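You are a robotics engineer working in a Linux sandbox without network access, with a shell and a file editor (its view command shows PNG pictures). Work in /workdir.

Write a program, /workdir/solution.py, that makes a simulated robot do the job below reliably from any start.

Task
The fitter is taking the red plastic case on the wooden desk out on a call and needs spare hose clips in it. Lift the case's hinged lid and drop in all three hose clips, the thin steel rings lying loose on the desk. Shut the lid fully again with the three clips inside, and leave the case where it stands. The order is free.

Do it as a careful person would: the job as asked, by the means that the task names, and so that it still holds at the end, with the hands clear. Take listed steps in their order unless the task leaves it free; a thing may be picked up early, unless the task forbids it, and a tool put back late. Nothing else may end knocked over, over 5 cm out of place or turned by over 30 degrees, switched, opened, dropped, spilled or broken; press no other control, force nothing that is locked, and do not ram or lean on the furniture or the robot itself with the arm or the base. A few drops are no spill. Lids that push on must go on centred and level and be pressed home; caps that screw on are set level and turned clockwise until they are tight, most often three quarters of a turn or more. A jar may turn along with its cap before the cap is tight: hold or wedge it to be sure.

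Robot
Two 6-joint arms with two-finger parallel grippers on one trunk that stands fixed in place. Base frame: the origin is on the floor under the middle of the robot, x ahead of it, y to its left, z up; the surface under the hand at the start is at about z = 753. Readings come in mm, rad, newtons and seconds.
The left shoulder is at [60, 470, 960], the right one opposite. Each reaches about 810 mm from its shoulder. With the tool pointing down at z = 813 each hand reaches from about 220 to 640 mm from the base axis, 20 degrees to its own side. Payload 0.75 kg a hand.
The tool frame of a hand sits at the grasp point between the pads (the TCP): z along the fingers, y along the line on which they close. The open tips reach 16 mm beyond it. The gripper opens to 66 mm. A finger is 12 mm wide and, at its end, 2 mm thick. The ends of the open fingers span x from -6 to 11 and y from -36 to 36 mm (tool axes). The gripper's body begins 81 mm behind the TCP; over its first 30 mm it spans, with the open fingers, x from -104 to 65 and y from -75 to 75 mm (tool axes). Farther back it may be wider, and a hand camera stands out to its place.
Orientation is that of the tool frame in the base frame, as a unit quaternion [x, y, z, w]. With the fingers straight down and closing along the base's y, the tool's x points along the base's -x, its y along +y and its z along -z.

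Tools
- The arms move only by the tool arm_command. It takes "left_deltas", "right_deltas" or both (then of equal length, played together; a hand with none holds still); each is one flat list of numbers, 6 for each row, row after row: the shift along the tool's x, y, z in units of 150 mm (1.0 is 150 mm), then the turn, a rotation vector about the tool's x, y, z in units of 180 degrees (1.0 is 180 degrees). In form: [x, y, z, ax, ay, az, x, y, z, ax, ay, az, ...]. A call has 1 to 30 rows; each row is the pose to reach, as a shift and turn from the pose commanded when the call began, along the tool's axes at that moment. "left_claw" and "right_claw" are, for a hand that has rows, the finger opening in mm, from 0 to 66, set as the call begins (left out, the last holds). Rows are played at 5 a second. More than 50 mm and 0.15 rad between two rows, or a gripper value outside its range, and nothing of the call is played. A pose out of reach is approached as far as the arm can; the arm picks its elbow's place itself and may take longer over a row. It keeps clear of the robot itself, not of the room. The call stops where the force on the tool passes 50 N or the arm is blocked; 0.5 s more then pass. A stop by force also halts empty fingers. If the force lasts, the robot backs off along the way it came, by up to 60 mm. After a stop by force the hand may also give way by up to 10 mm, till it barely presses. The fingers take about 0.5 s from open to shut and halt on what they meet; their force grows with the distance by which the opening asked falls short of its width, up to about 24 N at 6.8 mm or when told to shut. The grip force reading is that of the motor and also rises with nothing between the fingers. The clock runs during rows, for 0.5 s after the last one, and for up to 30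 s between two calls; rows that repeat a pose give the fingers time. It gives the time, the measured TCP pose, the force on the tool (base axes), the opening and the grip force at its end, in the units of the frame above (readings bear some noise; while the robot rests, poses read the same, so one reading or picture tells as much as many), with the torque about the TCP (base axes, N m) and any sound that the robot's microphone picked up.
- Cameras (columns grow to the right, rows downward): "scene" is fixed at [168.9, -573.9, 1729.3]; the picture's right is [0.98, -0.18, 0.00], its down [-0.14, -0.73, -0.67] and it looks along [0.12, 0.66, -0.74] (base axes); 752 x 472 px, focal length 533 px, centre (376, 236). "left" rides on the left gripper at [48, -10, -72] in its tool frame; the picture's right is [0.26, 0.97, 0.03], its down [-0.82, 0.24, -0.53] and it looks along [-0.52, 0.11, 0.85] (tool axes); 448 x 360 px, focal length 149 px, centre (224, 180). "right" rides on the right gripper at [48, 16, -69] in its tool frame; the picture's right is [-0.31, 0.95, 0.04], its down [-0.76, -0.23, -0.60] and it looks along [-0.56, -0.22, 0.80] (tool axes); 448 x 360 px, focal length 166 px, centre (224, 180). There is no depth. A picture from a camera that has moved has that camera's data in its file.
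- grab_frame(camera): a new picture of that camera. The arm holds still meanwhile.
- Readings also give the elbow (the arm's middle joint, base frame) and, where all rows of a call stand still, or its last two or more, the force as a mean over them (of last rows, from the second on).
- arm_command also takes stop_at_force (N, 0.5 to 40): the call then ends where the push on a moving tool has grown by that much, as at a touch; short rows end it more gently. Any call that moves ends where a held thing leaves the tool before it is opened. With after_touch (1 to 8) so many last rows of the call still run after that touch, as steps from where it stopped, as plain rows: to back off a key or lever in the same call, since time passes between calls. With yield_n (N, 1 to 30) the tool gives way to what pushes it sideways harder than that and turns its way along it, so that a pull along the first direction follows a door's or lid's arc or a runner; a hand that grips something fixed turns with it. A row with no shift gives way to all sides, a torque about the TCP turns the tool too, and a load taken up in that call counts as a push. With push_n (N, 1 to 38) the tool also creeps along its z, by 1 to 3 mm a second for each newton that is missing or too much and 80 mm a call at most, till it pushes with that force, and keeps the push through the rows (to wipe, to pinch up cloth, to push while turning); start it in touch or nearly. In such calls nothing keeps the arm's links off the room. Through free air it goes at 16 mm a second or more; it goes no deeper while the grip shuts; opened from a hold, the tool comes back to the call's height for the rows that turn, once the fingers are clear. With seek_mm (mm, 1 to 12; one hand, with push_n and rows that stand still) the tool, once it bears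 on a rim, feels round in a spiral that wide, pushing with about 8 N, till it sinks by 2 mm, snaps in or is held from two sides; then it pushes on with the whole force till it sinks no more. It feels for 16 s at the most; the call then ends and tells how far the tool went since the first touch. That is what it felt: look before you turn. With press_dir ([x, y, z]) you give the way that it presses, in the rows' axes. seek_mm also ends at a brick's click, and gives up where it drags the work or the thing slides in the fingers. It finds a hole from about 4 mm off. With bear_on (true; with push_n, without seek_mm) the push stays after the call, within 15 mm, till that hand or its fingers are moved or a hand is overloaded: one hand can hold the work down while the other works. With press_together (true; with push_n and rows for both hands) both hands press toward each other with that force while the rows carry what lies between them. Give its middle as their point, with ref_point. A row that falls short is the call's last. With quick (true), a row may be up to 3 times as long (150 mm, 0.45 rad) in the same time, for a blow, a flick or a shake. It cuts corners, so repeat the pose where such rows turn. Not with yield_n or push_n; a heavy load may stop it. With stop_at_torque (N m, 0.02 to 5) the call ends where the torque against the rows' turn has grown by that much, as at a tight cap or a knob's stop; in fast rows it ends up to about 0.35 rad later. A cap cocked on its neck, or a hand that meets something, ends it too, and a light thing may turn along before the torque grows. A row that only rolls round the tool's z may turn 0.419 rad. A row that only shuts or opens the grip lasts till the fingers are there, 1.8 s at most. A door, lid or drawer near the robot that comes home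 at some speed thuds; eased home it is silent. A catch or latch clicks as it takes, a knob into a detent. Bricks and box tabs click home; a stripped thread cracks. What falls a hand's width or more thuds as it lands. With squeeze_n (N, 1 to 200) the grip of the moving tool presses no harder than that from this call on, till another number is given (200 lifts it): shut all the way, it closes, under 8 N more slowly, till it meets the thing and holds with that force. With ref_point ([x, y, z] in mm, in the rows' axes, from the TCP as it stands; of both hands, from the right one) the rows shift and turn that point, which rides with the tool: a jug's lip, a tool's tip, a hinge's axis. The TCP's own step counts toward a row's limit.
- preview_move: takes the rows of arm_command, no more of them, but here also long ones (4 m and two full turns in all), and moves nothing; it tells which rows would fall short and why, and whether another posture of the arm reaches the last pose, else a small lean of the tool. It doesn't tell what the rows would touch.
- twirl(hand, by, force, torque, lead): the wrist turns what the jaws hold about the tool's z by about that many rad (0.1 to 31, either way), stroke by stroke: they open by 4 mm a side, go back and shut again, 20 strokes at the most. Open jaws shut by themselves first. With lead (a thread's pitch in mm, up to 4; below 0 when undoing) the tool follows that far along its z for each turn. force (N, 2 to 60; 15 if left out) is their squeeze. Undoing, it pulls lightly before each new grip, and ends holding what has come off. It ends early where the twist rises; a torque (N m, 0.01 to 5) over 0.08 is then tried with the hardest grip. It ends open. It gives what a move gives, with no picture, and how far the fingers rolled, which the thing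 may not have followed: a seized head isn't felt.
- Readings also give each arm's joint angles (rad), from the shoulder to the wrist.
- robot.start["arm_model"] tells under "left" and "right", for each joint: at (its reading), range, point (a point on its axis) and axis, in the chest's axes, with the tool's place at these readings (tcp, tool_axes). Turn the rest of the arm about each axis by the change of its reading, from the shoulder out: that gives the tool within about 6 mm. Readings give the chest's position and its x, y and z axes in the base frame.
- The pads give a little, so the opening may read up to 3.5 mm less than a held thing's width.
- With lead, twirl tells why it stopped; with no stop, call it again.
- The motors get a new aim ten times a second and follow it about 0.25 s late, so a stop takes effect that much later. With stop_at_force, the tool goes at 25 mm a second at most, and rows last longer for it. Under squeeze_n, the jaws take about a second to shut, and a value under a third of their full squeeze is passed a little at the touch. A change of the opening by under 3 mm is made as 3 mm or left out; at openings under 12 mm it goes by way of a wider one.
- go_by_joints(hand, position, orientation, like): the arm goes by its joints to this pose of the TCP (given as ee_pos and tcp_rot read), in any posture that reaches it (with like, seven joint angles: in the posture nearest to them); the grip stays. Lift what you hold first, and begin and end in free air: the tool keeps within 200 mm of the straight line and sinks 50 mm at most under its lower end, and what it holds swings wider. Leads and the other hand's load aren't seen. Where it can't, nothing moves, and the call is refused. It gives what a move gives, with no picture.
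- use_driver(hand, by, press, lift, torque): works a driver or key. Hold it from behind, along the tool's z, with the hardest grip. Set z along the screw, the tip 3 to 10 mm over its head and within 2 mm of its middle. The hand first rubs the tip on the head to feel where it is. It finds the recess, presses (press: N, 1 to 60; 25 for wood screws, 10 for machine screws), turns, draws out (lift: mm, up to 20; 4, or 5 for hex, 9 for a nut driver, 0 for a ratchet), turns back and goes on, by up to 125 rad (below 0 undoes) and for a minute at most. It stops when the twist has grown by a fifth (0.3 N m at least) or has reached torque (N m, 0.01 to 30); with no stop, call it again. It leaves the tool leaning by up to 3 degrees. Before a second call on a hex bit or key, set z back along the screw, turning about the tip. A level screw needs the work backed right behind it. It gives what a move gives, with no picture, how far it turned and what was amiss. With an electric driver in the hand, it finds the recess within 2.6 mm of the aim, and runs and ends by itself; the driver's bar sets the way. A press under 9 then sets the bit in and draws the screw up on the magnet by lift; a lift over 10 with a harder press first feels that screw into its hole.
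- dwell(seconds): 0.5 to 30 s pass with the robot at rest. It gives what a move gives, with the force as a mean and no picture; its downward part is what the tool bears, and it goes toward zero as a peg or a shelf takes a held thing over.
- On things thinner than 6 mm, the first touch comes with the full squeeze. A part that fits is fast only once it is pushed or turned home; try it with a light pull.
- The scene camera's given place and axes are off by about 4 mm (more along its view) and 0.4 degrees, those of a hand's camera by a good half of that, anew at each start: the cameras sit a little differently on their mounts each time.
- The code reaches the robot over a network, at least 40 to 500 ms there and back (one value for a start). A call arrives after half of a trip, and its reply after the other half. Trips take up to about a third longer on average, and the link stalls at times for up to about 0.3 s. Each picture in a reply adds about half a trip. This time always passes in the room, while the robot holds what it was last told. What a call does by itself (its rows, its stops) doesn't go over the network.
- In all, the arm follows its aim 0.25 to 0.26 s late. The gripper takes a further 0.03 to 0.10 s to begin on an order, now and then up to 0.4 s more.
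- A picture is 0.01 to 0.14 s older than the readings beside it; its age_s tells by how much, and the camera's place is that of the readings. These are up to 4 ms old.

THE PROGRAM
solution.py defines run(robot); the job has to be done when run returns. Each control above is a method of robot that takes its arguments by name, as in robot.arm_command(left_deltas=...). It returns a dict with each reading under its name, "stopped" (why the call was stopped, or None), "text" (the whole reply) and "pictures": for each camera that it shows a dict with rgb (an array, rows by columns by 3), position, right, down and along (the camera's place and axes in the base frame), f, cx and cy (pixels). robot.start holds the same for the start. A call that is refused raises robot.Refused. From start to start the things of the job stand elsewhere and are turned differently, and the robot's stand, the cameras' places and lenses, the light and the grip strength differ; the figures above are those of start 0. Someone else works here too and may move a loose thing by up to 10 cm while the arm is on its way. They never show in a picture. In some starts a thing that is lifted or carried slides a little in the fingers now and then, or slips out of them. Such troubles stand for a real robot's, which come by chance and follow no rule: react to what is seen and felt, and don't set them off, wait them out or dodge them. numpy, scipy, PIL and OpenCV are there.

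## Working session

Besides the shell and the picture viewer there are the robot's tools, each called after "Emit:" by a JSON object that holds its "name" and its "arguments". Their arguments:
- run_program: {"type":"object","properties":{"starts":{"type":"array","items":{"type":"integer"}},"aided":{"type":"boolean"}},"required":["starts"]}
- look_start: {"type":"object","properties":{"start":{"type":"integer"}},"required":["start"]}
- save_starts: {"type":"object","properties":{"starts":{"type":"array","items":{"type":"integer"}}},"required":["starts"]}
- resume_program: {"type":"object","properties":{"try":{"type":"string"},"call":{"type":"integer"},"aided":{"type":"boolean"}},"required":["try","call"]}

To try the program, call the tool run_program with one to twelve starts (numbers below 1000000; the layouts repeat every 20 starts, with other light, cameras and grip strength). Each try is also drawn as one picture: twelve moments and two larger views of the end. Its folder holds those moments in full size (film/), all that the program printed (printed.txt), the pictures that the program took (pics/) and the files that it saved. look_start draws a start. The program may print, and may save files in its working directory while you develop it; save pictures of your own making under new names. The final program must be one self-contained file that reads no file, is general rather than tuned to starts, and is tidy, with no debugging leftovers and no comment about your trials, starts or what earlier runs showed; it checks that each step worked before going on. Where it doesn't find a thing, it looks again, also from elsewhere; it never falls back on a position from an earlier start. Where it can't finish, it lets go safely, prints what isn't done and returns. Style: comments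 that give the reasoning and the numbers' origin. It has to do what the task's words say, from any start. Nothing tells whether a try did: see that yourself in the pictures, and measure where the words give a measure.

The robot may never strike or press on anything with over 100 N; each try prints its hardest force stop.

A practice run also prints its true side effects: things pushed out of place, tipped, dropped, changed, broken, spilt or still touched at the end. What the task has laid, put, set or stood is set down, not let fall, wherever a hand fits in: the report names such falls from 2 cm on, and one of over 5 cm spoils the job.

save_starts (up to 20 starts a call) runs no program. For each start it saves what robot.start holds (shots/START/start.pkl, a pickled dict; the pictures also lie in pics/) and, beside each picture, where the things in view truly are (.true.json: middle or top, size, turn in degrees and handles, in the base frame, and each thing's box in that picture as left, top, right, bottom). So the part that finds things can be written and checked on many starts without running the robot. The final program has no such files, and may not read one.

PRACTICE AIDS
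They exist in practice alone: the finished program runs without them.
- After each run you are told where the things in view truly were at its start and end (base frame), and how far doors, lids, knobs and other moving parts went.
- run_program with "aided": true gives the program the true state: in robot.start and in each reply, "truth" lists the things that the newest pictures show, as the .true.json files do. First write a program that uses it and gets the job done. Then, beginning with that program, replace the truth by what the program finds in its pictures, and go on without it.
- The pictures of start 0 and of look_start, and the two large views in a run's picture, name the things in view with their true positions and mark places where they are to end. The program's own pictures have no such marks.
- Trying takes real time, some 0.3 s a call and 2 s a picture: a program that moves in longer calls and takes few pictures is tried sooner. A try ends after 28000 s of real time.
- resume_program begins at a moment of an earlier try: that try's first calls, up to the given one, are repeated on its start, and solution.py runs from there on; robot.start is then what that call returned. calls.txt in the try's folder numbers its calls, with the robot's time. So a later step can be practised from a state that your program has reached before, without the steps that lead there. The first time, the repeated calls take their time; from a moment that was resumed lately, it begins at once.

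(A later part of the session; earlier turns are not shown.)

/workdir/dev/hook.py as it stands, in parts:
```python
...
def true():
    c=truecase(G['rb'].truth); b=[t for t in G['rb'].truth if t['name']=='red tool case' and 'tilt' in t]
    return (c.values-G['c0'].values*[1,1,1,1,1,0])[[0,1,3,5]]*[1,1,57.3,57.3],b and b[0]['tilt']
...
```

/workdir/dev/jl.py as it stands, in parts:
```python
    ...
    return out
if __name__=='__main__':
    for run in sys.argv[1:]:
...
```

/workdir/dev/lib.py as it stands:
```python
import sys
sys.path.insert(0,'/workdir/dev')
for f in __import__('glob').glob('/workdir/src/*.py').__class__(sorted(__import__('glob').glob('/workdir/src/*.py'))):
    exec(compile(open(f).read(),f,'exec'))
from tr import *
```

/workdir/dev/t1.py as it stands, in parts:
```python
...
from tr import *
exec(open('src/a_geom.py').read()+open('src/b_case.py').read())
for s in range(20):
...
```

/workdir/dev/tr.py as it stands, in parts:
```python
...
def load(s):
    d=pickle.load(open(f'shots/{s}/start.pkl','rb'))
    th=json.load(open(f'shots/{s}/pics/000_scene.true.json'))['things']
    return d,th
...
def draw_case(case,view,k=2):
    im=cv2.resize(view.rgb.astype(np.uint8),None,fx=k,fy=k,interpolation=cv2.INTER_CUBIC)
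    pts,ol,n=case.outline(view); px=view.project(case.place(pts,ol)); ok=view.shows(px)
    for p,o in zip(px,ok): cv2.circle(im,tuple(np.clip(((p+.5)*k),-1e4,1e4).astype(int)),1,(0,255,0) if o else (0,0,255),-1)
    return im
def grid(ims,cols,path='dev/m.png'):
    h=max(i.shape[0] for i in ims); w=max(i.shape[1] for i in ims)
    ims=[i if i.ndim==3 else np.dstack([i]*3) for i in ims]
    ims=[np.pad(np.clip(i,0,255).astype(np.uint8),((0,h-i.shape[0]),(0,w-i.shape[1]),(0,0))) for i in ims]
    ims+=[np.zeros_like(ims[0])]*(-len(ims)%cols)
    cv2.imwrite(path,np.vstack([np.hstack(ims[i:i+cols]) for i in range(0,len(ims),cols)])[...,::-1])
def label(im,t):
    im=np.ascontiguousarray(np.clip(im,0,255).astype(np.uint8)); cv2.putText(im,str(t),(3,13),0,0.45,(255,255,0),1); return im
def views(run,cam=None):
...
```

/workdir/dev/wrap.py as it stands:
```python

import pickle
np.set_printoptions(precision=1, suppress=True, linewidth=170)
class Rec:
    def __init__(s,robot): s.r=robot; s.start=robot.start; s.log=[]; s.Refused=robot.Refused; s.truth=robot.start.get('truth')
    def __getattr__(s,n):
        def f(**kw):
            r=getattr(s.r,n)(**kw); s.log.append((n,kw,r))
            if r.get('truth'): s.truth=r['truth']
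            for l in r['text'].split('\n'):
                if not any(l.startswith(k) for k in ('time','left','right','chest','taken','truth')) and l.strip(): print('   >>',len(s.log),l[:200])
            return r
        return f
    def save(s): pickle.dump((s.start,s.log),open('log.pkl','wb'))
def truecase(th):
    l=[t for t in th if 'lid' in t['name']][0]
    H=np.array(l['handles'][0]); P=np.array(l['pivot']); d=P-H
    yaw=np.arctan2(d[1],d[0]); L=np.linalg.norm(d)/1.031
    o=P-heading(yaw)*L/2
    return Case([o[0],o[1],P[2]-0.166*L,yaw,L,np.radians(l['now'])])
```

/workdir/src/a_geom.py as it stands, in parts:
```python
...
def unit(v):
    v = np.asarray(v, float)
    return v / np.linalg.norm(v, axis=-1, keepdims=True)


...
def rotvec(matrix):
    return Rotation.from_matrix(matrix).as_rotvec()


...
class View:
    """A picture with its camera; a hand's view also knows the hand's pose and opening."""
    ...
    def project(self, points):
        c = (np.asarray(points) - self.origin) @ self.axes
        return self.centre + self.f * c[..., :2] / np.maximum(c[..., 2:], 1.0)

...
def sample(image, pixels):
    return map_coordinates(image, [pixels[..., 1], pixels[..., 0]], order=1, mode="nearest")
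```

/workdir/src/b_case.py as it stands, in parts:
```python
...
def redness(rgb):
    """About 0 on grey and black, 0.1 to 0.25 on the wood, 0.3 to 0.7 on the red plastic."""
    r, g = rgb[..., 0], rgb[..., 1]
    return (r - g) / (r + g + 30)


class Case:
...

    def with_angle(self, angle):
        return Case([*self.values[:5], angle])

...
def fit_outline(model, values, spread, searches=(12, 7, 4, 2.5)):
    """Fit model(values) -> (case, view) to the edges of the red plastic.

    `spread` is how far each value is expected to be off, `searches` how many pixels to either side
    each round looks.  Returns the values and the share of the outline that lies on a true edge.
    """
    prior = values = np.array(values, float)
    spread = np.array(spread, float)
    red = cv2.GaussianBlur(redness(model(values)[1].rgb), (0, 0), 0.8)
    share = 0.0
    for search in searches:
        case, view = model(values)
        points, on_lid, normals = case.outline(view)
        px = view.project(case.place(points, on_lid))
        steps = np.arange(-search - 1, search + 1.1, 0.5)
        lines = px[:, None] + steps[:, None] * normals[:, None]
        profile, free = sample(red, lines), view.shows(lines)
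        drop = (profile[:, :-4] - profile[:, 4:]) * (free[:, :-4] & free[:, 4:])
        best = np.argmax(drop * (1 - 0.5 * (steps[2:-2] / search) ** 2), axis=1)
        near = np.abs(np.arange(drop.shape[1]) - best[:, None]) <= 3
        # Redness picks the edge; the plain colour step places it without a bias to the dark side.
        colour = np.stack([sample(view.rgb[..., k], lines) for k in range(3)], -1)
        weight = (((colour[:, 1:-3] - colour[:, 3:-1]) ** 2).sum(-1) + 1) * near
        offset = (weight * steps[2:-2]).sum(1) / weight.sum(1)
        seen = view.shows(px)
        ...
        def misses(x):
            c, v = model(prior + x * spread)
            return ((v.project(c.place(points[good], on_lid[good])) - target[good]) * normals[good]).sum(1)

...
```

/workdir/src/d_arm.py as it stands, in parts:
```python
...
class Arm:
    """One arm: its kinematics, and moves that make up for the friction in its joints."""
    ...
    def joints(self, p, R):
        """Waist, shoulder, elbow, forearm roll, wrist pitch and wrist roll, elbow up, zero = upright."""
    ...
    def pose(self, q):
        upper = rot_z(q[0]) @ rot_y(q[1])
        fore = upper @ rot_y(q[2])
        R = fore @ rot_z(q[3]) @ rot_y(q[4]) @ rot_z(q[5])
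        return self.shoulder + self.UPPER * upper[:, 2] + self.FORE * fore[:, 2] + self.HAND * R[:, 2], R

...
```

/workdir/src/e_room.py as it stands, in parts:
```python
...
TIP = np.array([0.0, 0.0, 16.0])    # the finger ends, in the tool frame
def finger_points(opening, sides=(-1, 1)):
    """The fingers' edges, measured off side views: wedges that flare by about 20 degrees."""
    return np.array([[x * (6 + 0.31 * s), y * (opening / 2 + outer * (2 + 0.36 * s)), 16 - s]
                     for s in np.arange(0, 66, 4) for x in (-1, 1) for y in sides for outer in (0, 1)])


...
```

```bash
cd /workdir; sed -i "s/('time','left','right','taken','truth')/('time','left','right','taken','truth','stops so')/" dev/wrap.py; cat runs/027_start3/notes.txt; echo; grep -v 'stops so' runs/027_start115/printed.txt | cut -c1-140; cat runs/027_start115/notes.txt; cat dev/lg.py
```

```text
6 l 0.86 a9.4 err [ 5.2 -1.  -7.9] [2.6 4.7 1.4] F [ 2. -1.  5.] [-2. -1. -2.]
8 l 0.92 a8.9 err [  3.2  -0.2 -11. ] [2.8 4.5 0.2] F [-9.  4.  7.] [-2.  0. -2.]
10 l 0.91 a8.0 err [  1.9  -2.6 -15. ] [2.7 3.9 0.4] F [-8.  5.  6.] [-1. -1. -2.]
15 l 0.79 a55.0 err [1.6 0.3 0.3] [3.  2.3 2.9] F [20. -3. -2.] [-2. -0. -3.]
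18 follow 0.91 [ 2.8 -0.9 -0.  -0.4 -0.  -0.8]
22 ring 140 [ 603.7 -171.8  760.9] [-11.4   3.2   0. ] r27.1/25.7 sc0.92
24 ring 70 [ 604.4 -172.7  760.9] [ 0.7 -0.9  0. ] r28.1/27.1 sc0.88
26 ring 26 [ 596.3 -178.7  774.7] [-1.  -1.1  0. ] r24.9/25.1 sc0.90
33 sight failed 0.00
38 follow 0.91 [-0.1  0.  -0.   0.  -0.   0. ]
45 ring 140 [ 449.2 -259.8  760.9] [4. 5. 0.] r16.2/15.9 sc0.94
47 ring 70 [ 448.8 -260.7  760.9] [-0.4 -0.9  0. ] r16.5/16.2 sc0.96
49 ring 26 [ 446.9 -262.7  768. ] [-0. -1.  0.] r15.7/15.7 sc0.90
56 sight failed 0.00
61 follow 0.91 [ 0.1 -0.  -0.  -0.  -0.  -0. ]
71 ring 140 [540.9 302.5 760.9] [-0.3  7.9  0. ] r21.2/20.6 sc0.92
73 ring 70 [545.  303.1 760.9] [4.1 0.6 0. ] r21.5/21.2 sc0.94
75 ring 26 [543.9 303.1 767.4] [1.5 0.7 0. ] r20.5/20.5 sc0.88
81 l 0.74 a51.3 err [-10.3  -7.7   0.7] [-2.  -1.8  2.9] F [-12.  16.  -0.] [11.  1.  8.]
83 l 0.75 a57.0 err [-15.  -10.5   2.9] [-0.5 -1.5  3.3] F [-16.  15.   2.] [11.  1.  8.]
126 l 0.80 a53.8 err [ 5.3  6.  -3.6] [1.9 2.  2.8] F [ 1. -1. -8.] [9. 1. 5.]
128 l 0.73 a56.3 err [18.9 -0.2 -1.2] [2.9 3.6 1.9] F [-19.   4.  -0.] [ 9. -0.  5.]
130 l 0.75 a58.0 err [27.4 -1.8 -1.8] [3.1 5.  1.5] F [23. -3. -2.] [8. 0. 4.]
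134 l 0.97 a13.0 err [ 5.7  0.4 -7.6] [2.8 5.  0.1] F [-0. -0.  6.] [9. 1. 5.]
140 l 0.99 a7.9 err [16.3 -4.8 -0.1] [-0.2 -0.2  3.6] F [ 14. -16.   2.] [8. 1. 5.]
152 l 0.94 a0.0 err [ -3.3   6.8 -13.2] [2.2 4.  0.1] F [-3.  1.  7.] [8. 2. 5.]

   >> 29 stopped in row 3 (left hand): the force on the tool passed its limit at 50 N (the readings are from after the stop); the commanded 
the left arm was held up; looking again
   >> 44 stopped in row 3 (left hand): the force on the tool passed its limit at 51 N (the readings are from after the stop); the commanded 
the left arm was held up; looking again
seen inside 1 of 1
a clip is no longer where it was seen; looking again
a clip is no longer where it was seen; looking again
a clip is no longer where it was seen; looking again
seen inside 2 of 2
   >> 136 stopped in row 1 (left hand): the force on the tool passed its limit at 55 N (the readings are from after the stop); the commanded
the left arm was held up; looking again
   >> 152 stopped in row 3 (left hand): the force on the tool passed its limit at 51 N (the readings are from after the stop); the commanded
the left arm was held up; looking again
   >> 173 stopped in row 3 (left hand): the force on the tool passed its limit at 50 N (the readings are from after the stop); the commanded
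the left arm was held up; looking again
   >> 195 stopped in row 1 (left hand): the force on the tool passed its limit at 50 N (the readings are from after the stop); the commanded
the left arm was held up; looking again
   >> 212 stopped in row 1 (left hand): the force on the tool passed its limit at 69 N (the readings are from after the stop); the commanded
the left arm was held up; looking again
   >> 234 stopped in row 1 (left hand): the force on the tool passed its limit at 83 N (the readings are from after the stop); the commanded
the left arm was held up; looking again
   >> 255 stopped in row 3 (left hand): the force on the tool passed its limit at 50 N (the readings are from after the stop); the commanded
the left arm was held up; looking again
   >> 286 heard: click
press [ 2.1 -3.3 22.7] [ 1.8 -1.   6.9] True
Not done: only 2 of the 3 clips are known to be in the case
6 l 0.91 a5.5 err [-8.3  0.9 -7.3] [2.5 1.2 0.2] F [2. 1. 5.] [12.  2. 11.]
8 l 0.89 a6.1 err [-9.2  1.2 -5.6] [ 2.6  1.8 -0.3] F [-10.   2.   7.] [11.  2. 10.]
10 l 0.83 a5.7 err [-9.9 -0.4 -7.5] [ 2.7  1.5 -0.2] F [-10.   4.   7.] [12.  2. 11.]
15 l 0.81 a54.9 err [-0.9  7.8 -4.9] [0.  0.2 4.1] F [14. -3. -2.] [12.  2. 10.]
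18 follow 0.86 [-0.4  0.4 -0.   0.2 -0.   0.6]
22 ring 140 [306.6 348.6 761.1] [-5.1  6.2  0. ] r19.2/19.6 sc0.90
24 ring 70 [309.3 348.8 761.1] [2.7 0.2 0. ] r18.9/19.2 sc0.91
26 ring 26 [315.  349.4 754.4] [3.  0.2 0. ] r20.0/19.7 sc0.86
33 follow 0.86 [ 0.1  0.  -0.   0.1 -0.  -0. ]
37 ring 140 [318.6 376.1 761.1] [-5.3  4.7  0. ] r19.0/19.6 sc0.89
39 ring 70 [321.4 376.6 761.1] [2.8 0.6 0. ] r18.8/19.0 sc0.91
41 ring 26 [324.4 377.2 758.4] [1.9 0.3 0. ] r19.2/19.2 sc0.91
48 follow 0.87 [-0.1  0.  -0.  -0.  -0.   0. ]
52 ring 140 [ 546.2 -322.6  761.1] [2.  9.5 0. ] r24.8/24.7 sc0.91
54 ring 70 [ 545.4 -322.7  761.1] [-0.8 -0.1  0. ] r25.0/24.8 sc0.88
56 ring 26 [ 543.7 -323.6  766.2] [-0.3 -0.   0. ] r24.2/24.2 sc0.89
62 r 1.00 a55.5 err [ 5.6 -4.6 -3. ] [-0.5  0.4  2.4] F [ 1. -1. -9.] [-19. -27.  -1.]
77 follow 0.86 [ 0.1  0.  -0.   0.  -0.  -0. ]
85 follow 0.87 [-0. -0. -0.  0. -0.  0.]
93 follow 0.87 [ 0. -0. -0. -0. -0. -0.]
100 ring 140 [ 452.  -243.5  761.1] [3.3 4.  0. ] r15.0/15.3 sc0.94
102 ring 70 [ 451.4 -243.5  761.1] [-0.6 -0.   0. ] r15.2/15.0 sc0.95
104 ring 26 [ 449.  -245.1  768.1] [-0.5 -0.4  0. ] r14.4/14.5 sc0.96
111 r 1.00 a52.6 err [-0.3 -7.5 -0.7] [-2.  -0.2  2.6] F [ 2. -0. -9.] [-19. -25.  -1.]
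128 ring 140 [325.6 403.7 761.1] [ 0.2 -2.8  0. ] r19.0/19.2 sc0.89
130 ring 70 [328.3 404.9 761.1] [2.7 1.2 0. ] r18.8/19.0 sc0.90
132 ring 26 [332.4 406.  757. ] [2.6 0.4 0. ] r19.6/19.4 sc0.91
141 follow 0.87 [ 0.  -0.1 -0.  -0.  -0.  -0. ]
145 ring 140 [326.  395.6 761.1] [-4.3  2.7  0. ] r19.0/19.2 sc0.88
147 ring 70 [328.3 396.7 761.1] [2.3 1.1 0. ] r19.0/19.0 sc0.82
149 ring 26 [328.8 398.7 762.6] [1.  1.7 0. ] r18.3/18.8 sc0.88
156 follow 0.87 [ 0.   0.1 -0.   0.  -0.   0. ]
166 ring 140 [351.4 408.6 761.1] [ 1.1 -4.5  0. ] r19.1/19.2 sc0.88
168 ring 70 [354.2 410.3 761.1] [2.8 1.7 0. ] r18.9/19.1 sc0.87
170 ring 26 [357.7 410.5 756.6] [2.  1.2 0. ] r19.5/19.5 sc0.84
177 follow 0.87 [-0.1 -0.  -0.  -0.  -0.   0. ]
187 ring 140 [377.7 424.  761.1] [ 0.1 -2.5  0. ] r19.0/19.1 sc0.90
189 ring 70 [380.4 425.4 761.1] [2.7 1.4 0. ] r18.8/19.0 sc0.91
191 ring 26 [384.1 427.4 756.2] [1.9 1.  0. ] r19.6/19.5 sc0.89
200 follow 0.87 [-0.  -0.1 -0.   0.  -0.   0. ]
204 ring 140 [373.8 416.8 761.1] [-7.9  3.   0. ] r19.1/19.2 sc0.90
206 ring 70 [376.7 417.5 761.1] [2.8 0.7 0. ] r18.9/19.1 sc0.92
208 ring 26 [379.1 420.4 756.8] [2.3 1.3 0. ] r19.6/19.5 sc0.89
216 follow 0.86 [ 0.   0.1 -0.  -0.  -0.   0. ]
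226 ring 140 [343.7 437.6 761.1] [-1.7 -4.5  0. ] r19.2/19.3 sc0.89
228 ring 70 [346.6 438.9 761.1] [2.9 1.3 0. ] r19.0/19.2 sc0.90
230 ring 26 [348.6 440.8 758.6] [2.1 0.9 0. ] r19.4/19.4 sc0.91
238 follow 0.87 [-0. -0. -0.  0. -0.  0.]
248 ring 140 [316.6 457.6 761.1] [-2.2 -5.4  0. ] r19.1/18.4 sc0.89
250 ring 70 [318.7 459.8 761.1] [2.1 2.2 0. ] r18.9/19.1 sc0.89
252 ring 26 [322.3 461.8 757. ] [2.3 1.  0. ] r19.5/19.4 sc0.91
259 follow 0.86 [ 0.1 -0.  -0.   0.  -0.  -0. ]
270 l 0.79 a57.5 err [6.8 0.3 9.9] [2.5 1.1 1.9] F [-18.   2.  -3.] [10.  1.  7.]
272 l 0.74 a58.3 err [14.4 -2.9  7.1] [2.6 2.  1.3] F [-22.   3.  -1.] [9. 2. 7.]
274 l 0.77 a57.8 err [ 8.  -3.1 10.9] [2.7 1.1 1.6] F [25. -2. -2.] [10.  0.  6.]
278 l 0.95 a11.3 err [-7.7 -0.9 -3.8] [ 3.1  2.3 -0. ] F [ 4. -1.  5.] [9. 1. 7.]
284 l 1.00 a6.0 err [-1.6 -9.8  2.7] [-1.1 -2.1  1.2] F [ 16. -17.   4.] [9. 1. 6.]
293 l 0.95 a0.0 err [-10.3   1.3  -8.8] [ 2.2  1.6 -0.1] F [-10.  -1.   6.] [9. 1. 6.]
import pickle,numpy as np,sys
np.set_printoptions(precision=1,suppress=True,linewidth=200)
r=sys.argv[1]; only=sys.argv[2] if len(sys.argv)>2 else None
s,log=pickle.load(open(f'runs/{r}/log.pkl','rb'))
for i,(n,kw,x) in enumerate(log):
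    if n in('arm_command','go_by_joints'):
        a='left' if 'left_deltas' in kw or kw.get('hand')=='left' else 'right'
        if only in(None,a): print(i+1,n[:3],a,x['time'],np.array(x[a+'_ee_pos']),np.array(x[a+'_wrist_force']),x[a+'_opening'],x[a+'_gripper_force'],x['stopped'] or '')
```

View /workdir/runs/027_start115/film.png

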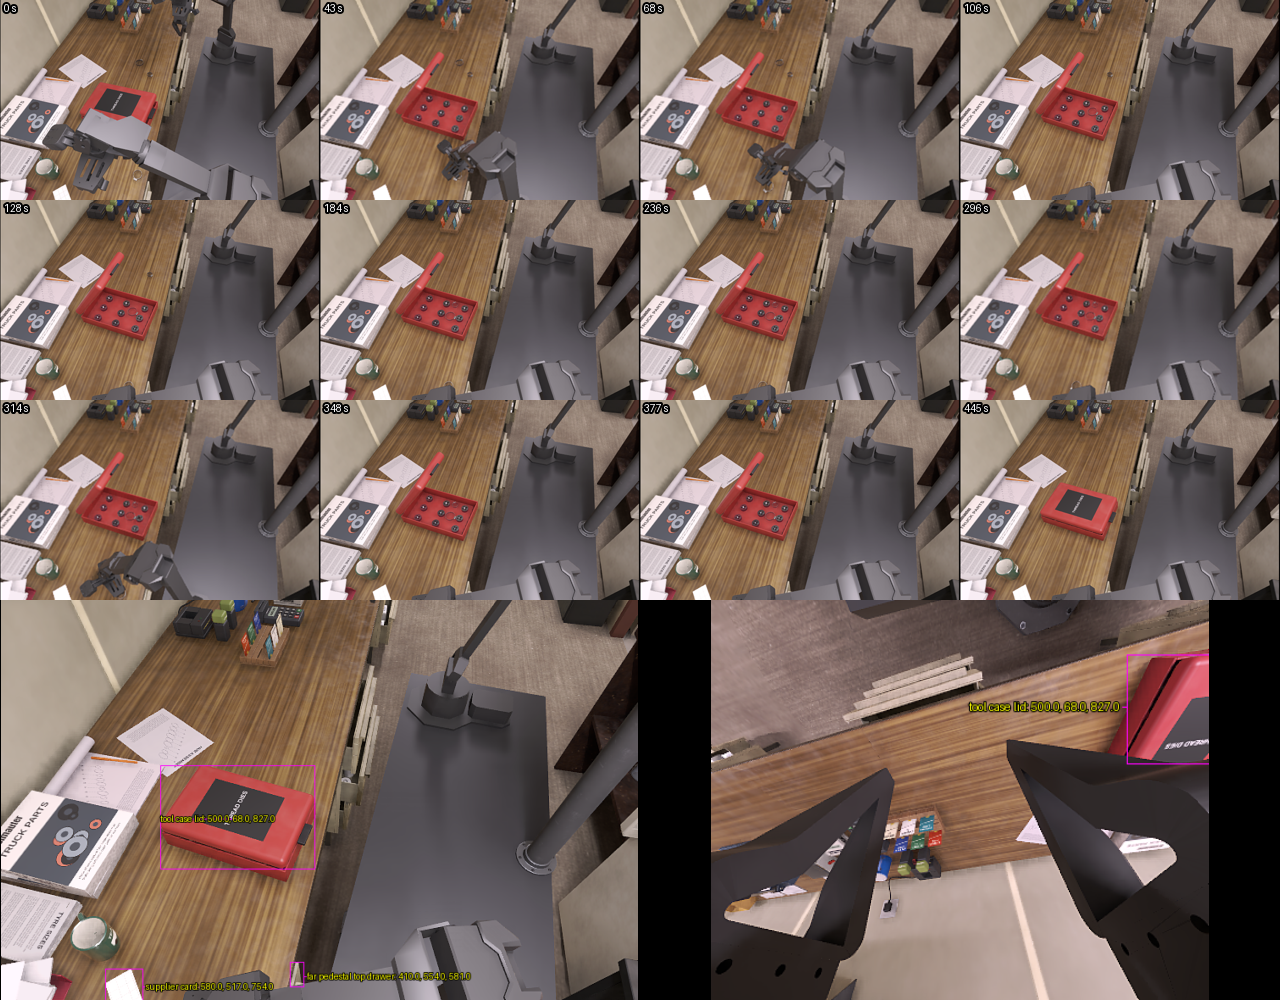

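```bash
cd /workdir; cat > dev/lg.py <<'E'
import pickle,numpy as np,sys
np.set_printoptions(precision=1,suppress=True,linewidth=200)
r=sys.argv[1]; rng=eval(sys.argv[2]) if len(sys.argv)>2 else range(9999)
s,log=pickle.load(open(f'runs/{r}/log.pkl','rb'))
for i,(n,kw,x) in enumerate(log):
    if n in('arm_command','go_by_joints') and i+1 in rng:
        a='left' if 'left_deltas' in kw or kw.get('hand')=='left' else 'right'
        print(i+1,n[:3],a[0],x['time'],np.array(x[a+'_ee_pos']),'lead',x['aim'][0]-x[a+'_ee_pos'] if 'aim' in x else '','F',np.array(x[a+'_wrist_force']),kw.get(a+'_claw',''),x[a+'_opening'],x[a+'_gripper_force'],(x['stopped'] or '')[:90])
E
python3 dev/lg.py 027_start115 '[*range(20,33),*range(130,141),*range(228,238)]'
cat > dev/stiff.py <<'E'
exec(open('/workdir/dev/lib.py').read())
for run in sys.argv[1:]:
  s,log=pickle.load(open(f'runs/{run}/log.pkl','rb'))
  for a in ('left','right'):
    T=[];D=[]
    for n,kw,x in log:
        if a+'_deltas' in kw and not x['stopped']:
            arm=Arm(None,x,a); q=arm.joints(arm.p,arm.R); J=[]
            for k in range(6):
                p,R=arm.pose(q+1e-5*np.eye(6)[k]); p0,R0=arm.pose(q); J.append(np.r_[(p-p0)/1000,rotvec(R@R0.T)]/1e-5)
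            T.append(-np.array(J)@np.r_[arm.force,x[a+'_moment']]); D.append(arm.joints(*x['aim'])-q)
    T=np.array(T);D=np.array(D)
    print(run,a,[ '%.0f (%.2f)'%(np.polyfit(D[:,k],T[:,k],1)[0],np.corrcoef(D[:,k],T[:,k])[0,1]) for k in range(6)])
E
python3 dev/stiff.py 027_start115 027_start3 027_start101
```

```text
20 go_ l 33.5 [302.9 326.2 935.8] lead  F [ 2.3 -0.9  6.1]  66.1 0.0 
21 arm l 34.7 [304.  324.3 908.3] lead [-1.2 -1.3 -1.5] F [ 2.2 -0.3  7.7] 66.0 66.1 0.1 
23 arm l 36.6 [297.5 332.6 837. ] lead [ 0.5 -0.6 -1.3] F [ 2.4 -2.1  6.9] 66.0 66.1 0.1 
25 arm l 38.4 [302.4 331.8 784.4] lead [ 0.6  0.  -0. ] F [ 1.8 -2.1  6.5] 66.0 66.1 0.0 
27 arm l 41.2 [302.4 331.8 784.4] lead [ 0.6  0.  -0. ] F [ 1.8 -2.5  5.6] 34.0 33.9 0.0 
28 arm l 42.8 [304.9 331.5 769.3] lead [ 6.2 -3.1 -3.9] F [-17.6  10.1  34.7]  33.6 0.0 
29 arm l 44.0 [304.8 331.6 769.4] lead [0. 0. 0.] F [-1.2  1.   2.2]  33.9 0.1 stopped in row 3 (left hand): the force on the tool passed its limit at 50 N (the readings
30 arm l 45.8 [305.2 332.2 770.2] lead [-0.4 -0.6 -0.8] F [-3.2  3.7  2.4] 66.0 66.1 0.2 
31 arm l 47.6 [307.5 328.6 803.2] lead [ 4.  -2.   5.6] F [ 0.3  0.3 -9. ]  66.1 0.0 
32 go_ l 49.4 [294.5 578.  989.8] lead  F [ 1.  -0.6 -8.4]  66.1 0.0 
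131 arm l 201.3 [325.7 386.5 788.3] lead [-0.1  1.1 -0.7] F [ 2.9 -1.9  7. ] 66.0 65.8 0.1 
133 arm l 204.5 [325.7 386.5 788.2] lead [-0.1  1.1 -0.6] F [ 2.1 -1.   5.1] 34.0 33.9 0.1 
134 arm l 206.1 [327.4 386.7 769.2] lead [ 3.6 -0.2 -2.3] F [-9.2  3.4 20.5]  33.6 0.0 
135 arm l 207.3 [327.9 386.6 769. ] lead [ 3.1 -0.1 -8.1] F [-15.2   3.1  44.8]  33.6 0.0 
136 arm l 208.3 [327.5 378.2 769.2] lead [0. 0. 0.] F [-4.   1.7  3.8] 0.0 5.2 0.0 stopped in row 1 (left hand): the force on the tool passed its limit at 55 N (the readings
137 arm l 210.5 [327.1 377.6 769.4] lead [ 0.4  0.6 -0.2] F [-2.7 -0.9 -1.5] 22.0 22.3 0.0 
138 arm l 212.3 [326.5 377.9 797.8] lead [ 5.9 -0.8  8.5] F [ -0.9  -0.1 -12. ]  22.3 0.0 
139 go_ l 213.9 [294.2 578.7 989.7] lead  F [ 0.6  0.2 -8.4]  22.3 0.0 
140 arm l 216.2 [294.2 578.9 990.2] lead [1.4 1.  9.8] F [6.2 2.7 4.6] 66.0 65.8 0.1 
229 arm l 335.1 [362.5 428.  790.4] lead [-0.1  1.5 -0.6] F [ 2.9 -0.7  6.9] 66.0 65.8 0.0 
231 arm l 338.7 [362.3 428.1 790. ] lead [ 0.1  1.4 -0.2] F [0.6 0.2 5.3] 34.0 33.9 0.0 
232 arm l 340.5 [363.4 429.3 769.2] lead [ 4.8  0.9 -2.9] F [-11.6   0.   23.7]  34.8 2.1 
233 arm l 341.8 [364.3 429.2 769.4] lead [ 3.9  1.  -9.1] F [-15.6  -0.2  43. ]  36.0 6.1 
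234 arm l 342.6 [359.3 433.1 769.5] lead [0. 0. 0.] F [-1.7  0.3  3.1] 0.0 32.2 0.0 stopped in row 1 (left hand): the force on the tool passed its limit at 83 N (the readings
235 arm l 344.4 [360.6 432.5 770. ] lead [-1.3  0.6 -0.5] F [-4.   1.   0.7] 66.0 66.1 0.0 
236 arm l 346.1 [363.5 432.2 801.7] lead [ 3.9 -1.1  6.8] F [ 1.5  0.1 -9.1]  66.1 0.0 
237 go_ l 347.8 [294.5 578.7 989.9] lead  F [ 1.5 -1.1 -9.7]  66.1 0.1 
027_start115 left ['-6 (-0.01)', '140 (0.86)', '233 (0.73)', '49 (0.42)', '115 (0.57)', '6 (0.55)']
027_start115 right ['22 (0.17)', '62 (0.44)', '390 (0.83)', '-0 (-0.00)', '-48 (-0.09)', '2 (0.22)']
027_start3 left ['19 (0.04)', '173 (0.92)', '341 (0.81)', '74 (0.58)', '99 (0.32)', '6 (0.56)']
027_start3 right ['129 (0.70)', '47 (0.25)', '416 (0.86)', '29 (0.50)', '-193 (-0.35)', '9 (0.63)']
027_start101 left ['42 (0.22)', '162 (0.88)', '244 (0.54)', '11 (0.19)', '111 (0.33)', '-1 (-0.07)']
027_start101 right ['68 (0.14)', '125 (0.72)', '298 (0.80)', '47 (0.39)', '39 (0.12)', '2 (0.20)']
```

```bash
cd /workdir; cat > dev/f1.py <<'E'
exec(open('/workdir/dev/lib.py').read())
ims=[]
for run in ('027_start115','027_start3','027_start101'):
  for cam in ('left','right'):
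    s,vs=views(run,cam); v=[View(p,h) for c,p,h,_ in vs if h[2]>60 and h[1][2,2]<-.95][0]
    k=4; im=cv2.resize(255*(v.rgb/255)**.6,None,fx=k,fy=k,interpolation=cv2.INTER_CUBIC).clip(0,255).astype(np.uint8)
    for p in v.project(v.tcp+finger_points(v.opening)@v.tool.T): cv2.circle(im,tuple(((p+.5)*k).astype(int)),2,(0,255,0),-1)
    u,w=(v.project(v.tcp+v.tool@TIP)*k).astype(int); ims.append(label(im[w-200:w+300,u-450:u+450],run+cam+str((v.origin-v.tcp)@v.tool)))
grid(ims,2)
E
python3 dev/f1.py; python3 -c "
import json
print([t['size'] for t in json.load(open('/workdir/shots/115/pics/000_scene.true.json'))['things'] if 'clip' in t['name']])"
```

```text
[[37.0, 31.0, 10.0], [47.0, 40.0, 10.0], [56.0, 50.0, 10.0]]
```

View /workdir/dev/m.png

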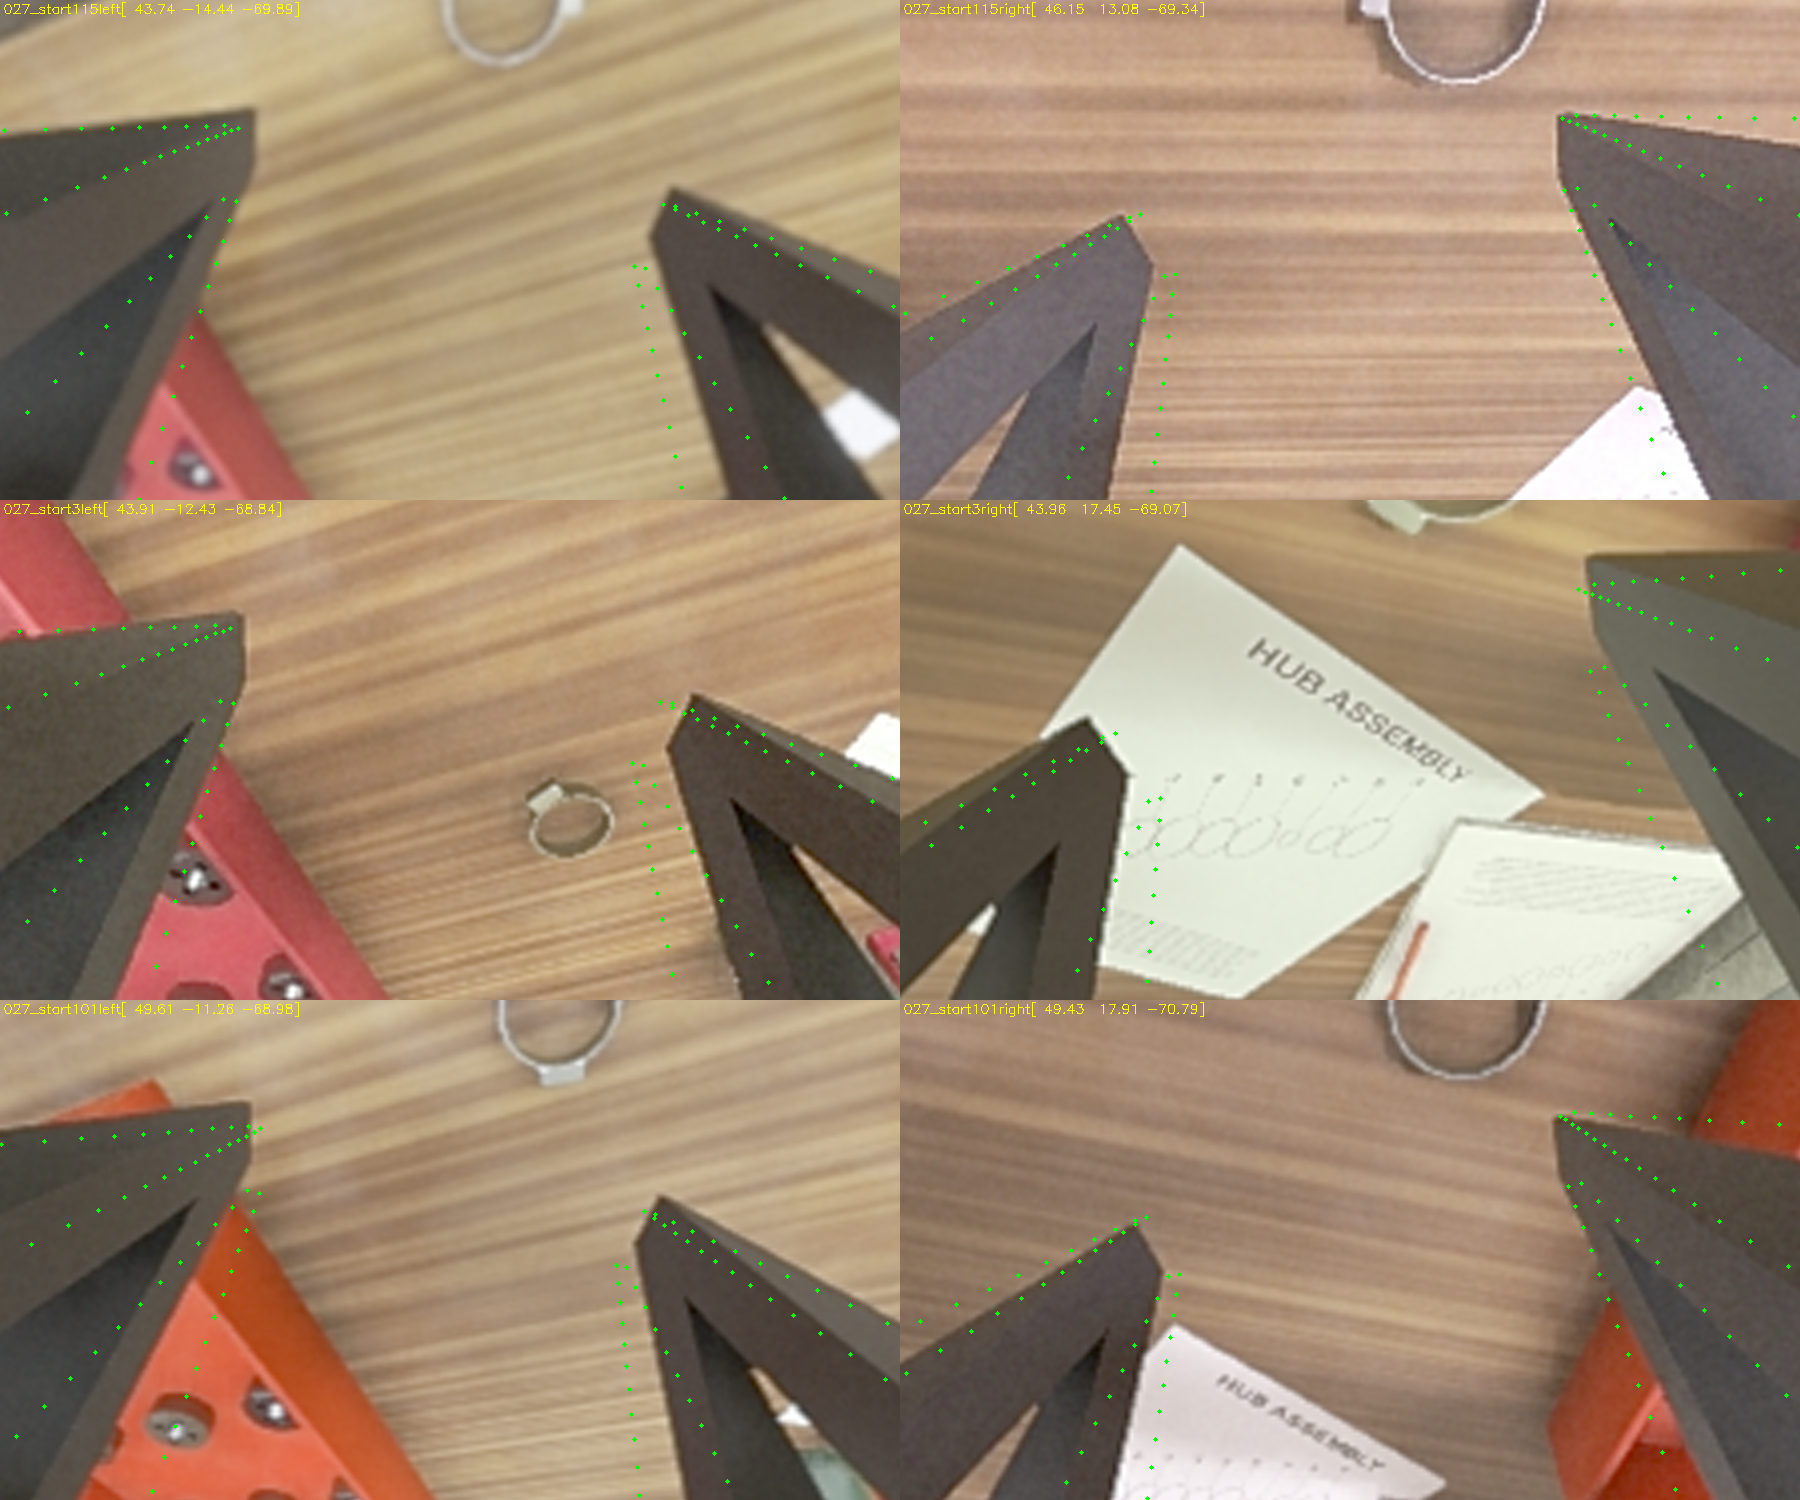

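```bash
cd /workdir; python3 - <<'E'
s=open('src/b_case.py').read()
s=s.replace('''    def with_angle(self, angle):''','''    cue = staticmethod(redness)

    def with_angle(self, angle):''')
s=s.replace("    red = cv2.GaussianBlur(redness(model(values)[1].rgb), (0, 0), 0.8)\n","    thing, view = model(values)\n    cue = cv2.GaussianBlur(thing.cue(view.rgb), (0, 0), 0.8)\n")
s=s.replace("""        case, view = model(values)
        points, on_lid, normals = case.outline(view)
        px = view.project(case.place(points, on_lid))""","""        thing, view = model(values)
        points, parts, normals = thing.outline(view)
        px = view.project(thing.place(points, parts))""").replace("sample(red, lines)","sample(cue, lines)")
s=s.replace("""            c, v = model(prior + x * spread)
            return ((v.project(c.place(points[good], on_lid[good]))""","""            t, v = model(prior + x * spread)
            return ((v.project(t.place(points[good], parts[good]))""")
s=s.replace('''"""Fit model(values) -> (case, view) to the edges of the red plastic.''','''"""Fit model(values) -> (thing, view) so that the thing's outline lies where its cue drops off.''')
open('src/b_case.py','w').write(s)
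E
cat > dev/f2.py <<'E'
exec(open('/workdir/dev/lib.py').read())
import os
PAR=np.array([9.5,1.5,-2,1.5,17,10.5,-10,1.5])
class Fingers:
    def __init__(s,view,par): s.tcp,s.tool,s.opening,s.par=view.tcp,view.tool,view.opening,par
    @staticmethod
    def cue(rgb): return -0.3*np.log(rgb.sum(-1)+60)
    def place(s,points,sides):
        xa,ya,xb,yb,xc,yc,xd,yd=s.par
        C=np.array([[xc,yc,-9],[xa,ya,16],[xb,yb,16],[xd,yd,-9]])
        P=np.stack([np.interp(points,range(4),C[:,k]) for k in range(3)],-1)
        P[:,1]=sides*(P[:,1]+s.opening/2)
        return s.tcp+P@s.tool.T
    def outline(s,view):
        t=np.tile((np.arange(3)[:,None]+np.linspace(.15,.85,10)).ravel(),2); sides=np.repeat([-1,1],30)
        e=view.project(s.place(t+.01,sides))-view.project(s.place(t,sides))
        return t,sides,unit(e[:,::-1]*[-1,1])*sides[:,None]
def eye(v,x):
    w=copy.copy(v); w.origin=v.origin+v.tool@x; w.tcp=None; return w
V=[]
for st in sorted(map(int,os.listdir('shots'))):
    d,th=load(st)
    for n in ('left','right'):
        a=Arm(None,d,n)
        if abs(a.p[1])>400: V.append((st,n,View(d['pictures'][n],(a.p,a.R,a.opening))))
if __name__=='__main__':
  for it in range(4):
    X=[];S=[];D=[]
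    for st,n,v in V:
        x,sh=fit_outline(lambda x:(Fingers(v,PAR),eye(v,x)),np.zeros(3),[3,3,3]); X.append(x); S.append(sh)
        D.append(fit_outline(lambda p:(Fingers(v,p),eye(v,x)),PAR,[2]*8,(7,4,2.5))[0])
    X=np.array(X); m=np.mean(X,0); PAR=np.median(D,0); PAR[::2]-=m[0]+m[2]*.55; PAR[1::2]+=(m[2]*.87-m[0]*.48)*.34
    print(PAR,m,X.std(0),np.percentile(S,[0,5,10,25,50]))
  for n in ('left','right'): print(n,X[[v[1]==n for v in V]].mean(0))
  print([ (v[:2],x) for v,x in zip(V,X) if v[0] in (3,115,101)])
  ims=[]
  for i in list(np.argsort(S)[:12])+list(np.argsort(-np.linalg.norm(X,axis=1))[:8]):
    st,n,v=V[i]; w=eye(v,X[i]); im=draw_case(Fingers(v,PAR),w,2); u,r=(w.project(v.tcp+v.tool@TIP)*2).astype(int)
    ims.append(label(im[r-100:r+170,u-225:u+225],'%d %s %.2f %s'%(st,n,S[i],X[i])))
  grid(ims,4)
E
python3 dev/f2.py
```

```text
[  8.07   0.17  -3.37   0.04  14.21   9.59 -11.49   1.79] [ 2.75  0.03 -1.29] [1.47 1.6  1.14] [0.53 0.58 0.6  0.63 0.65]
[  8.32  -0.09  -2.57  -0.03  13.98   9.73 -10.92   2.31] [-0.07  0.04 -0.02] [1.72 1.56 1.9 ] [0.73 0.82 0.83 0.9  0.97]
[  8.38  -0.14  -2.22  -0.13  13.87   9.91 -10.81   2.29] [ 0.01  0.04 -0.1 ] [1.83 1.63 2.24] [0.93 0.95 0.97 0.98 1.  ]
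[  8.37  -0.13  -2.06  -0.18  13.76  10.12 -10.78   2.26] [ 0.01  0.04 -0.  ] [1.84 1.62 2.25] [0.93 0.95 0.97 0.98 1.  ]
left [-0.65 -0.55  0.02]
right [ 0.7   0.64 -0.03]
[((3, 'left'), array([-1.82, -2.54,  3.22])), ((3, 'right'), array([-3.17, -0.66,  3.31])), ((101, 'left'), array([-3.05,  0.74,  3.83])), ((115, 'left'), array([ 0.45, -1.92, -3.15]))]
```

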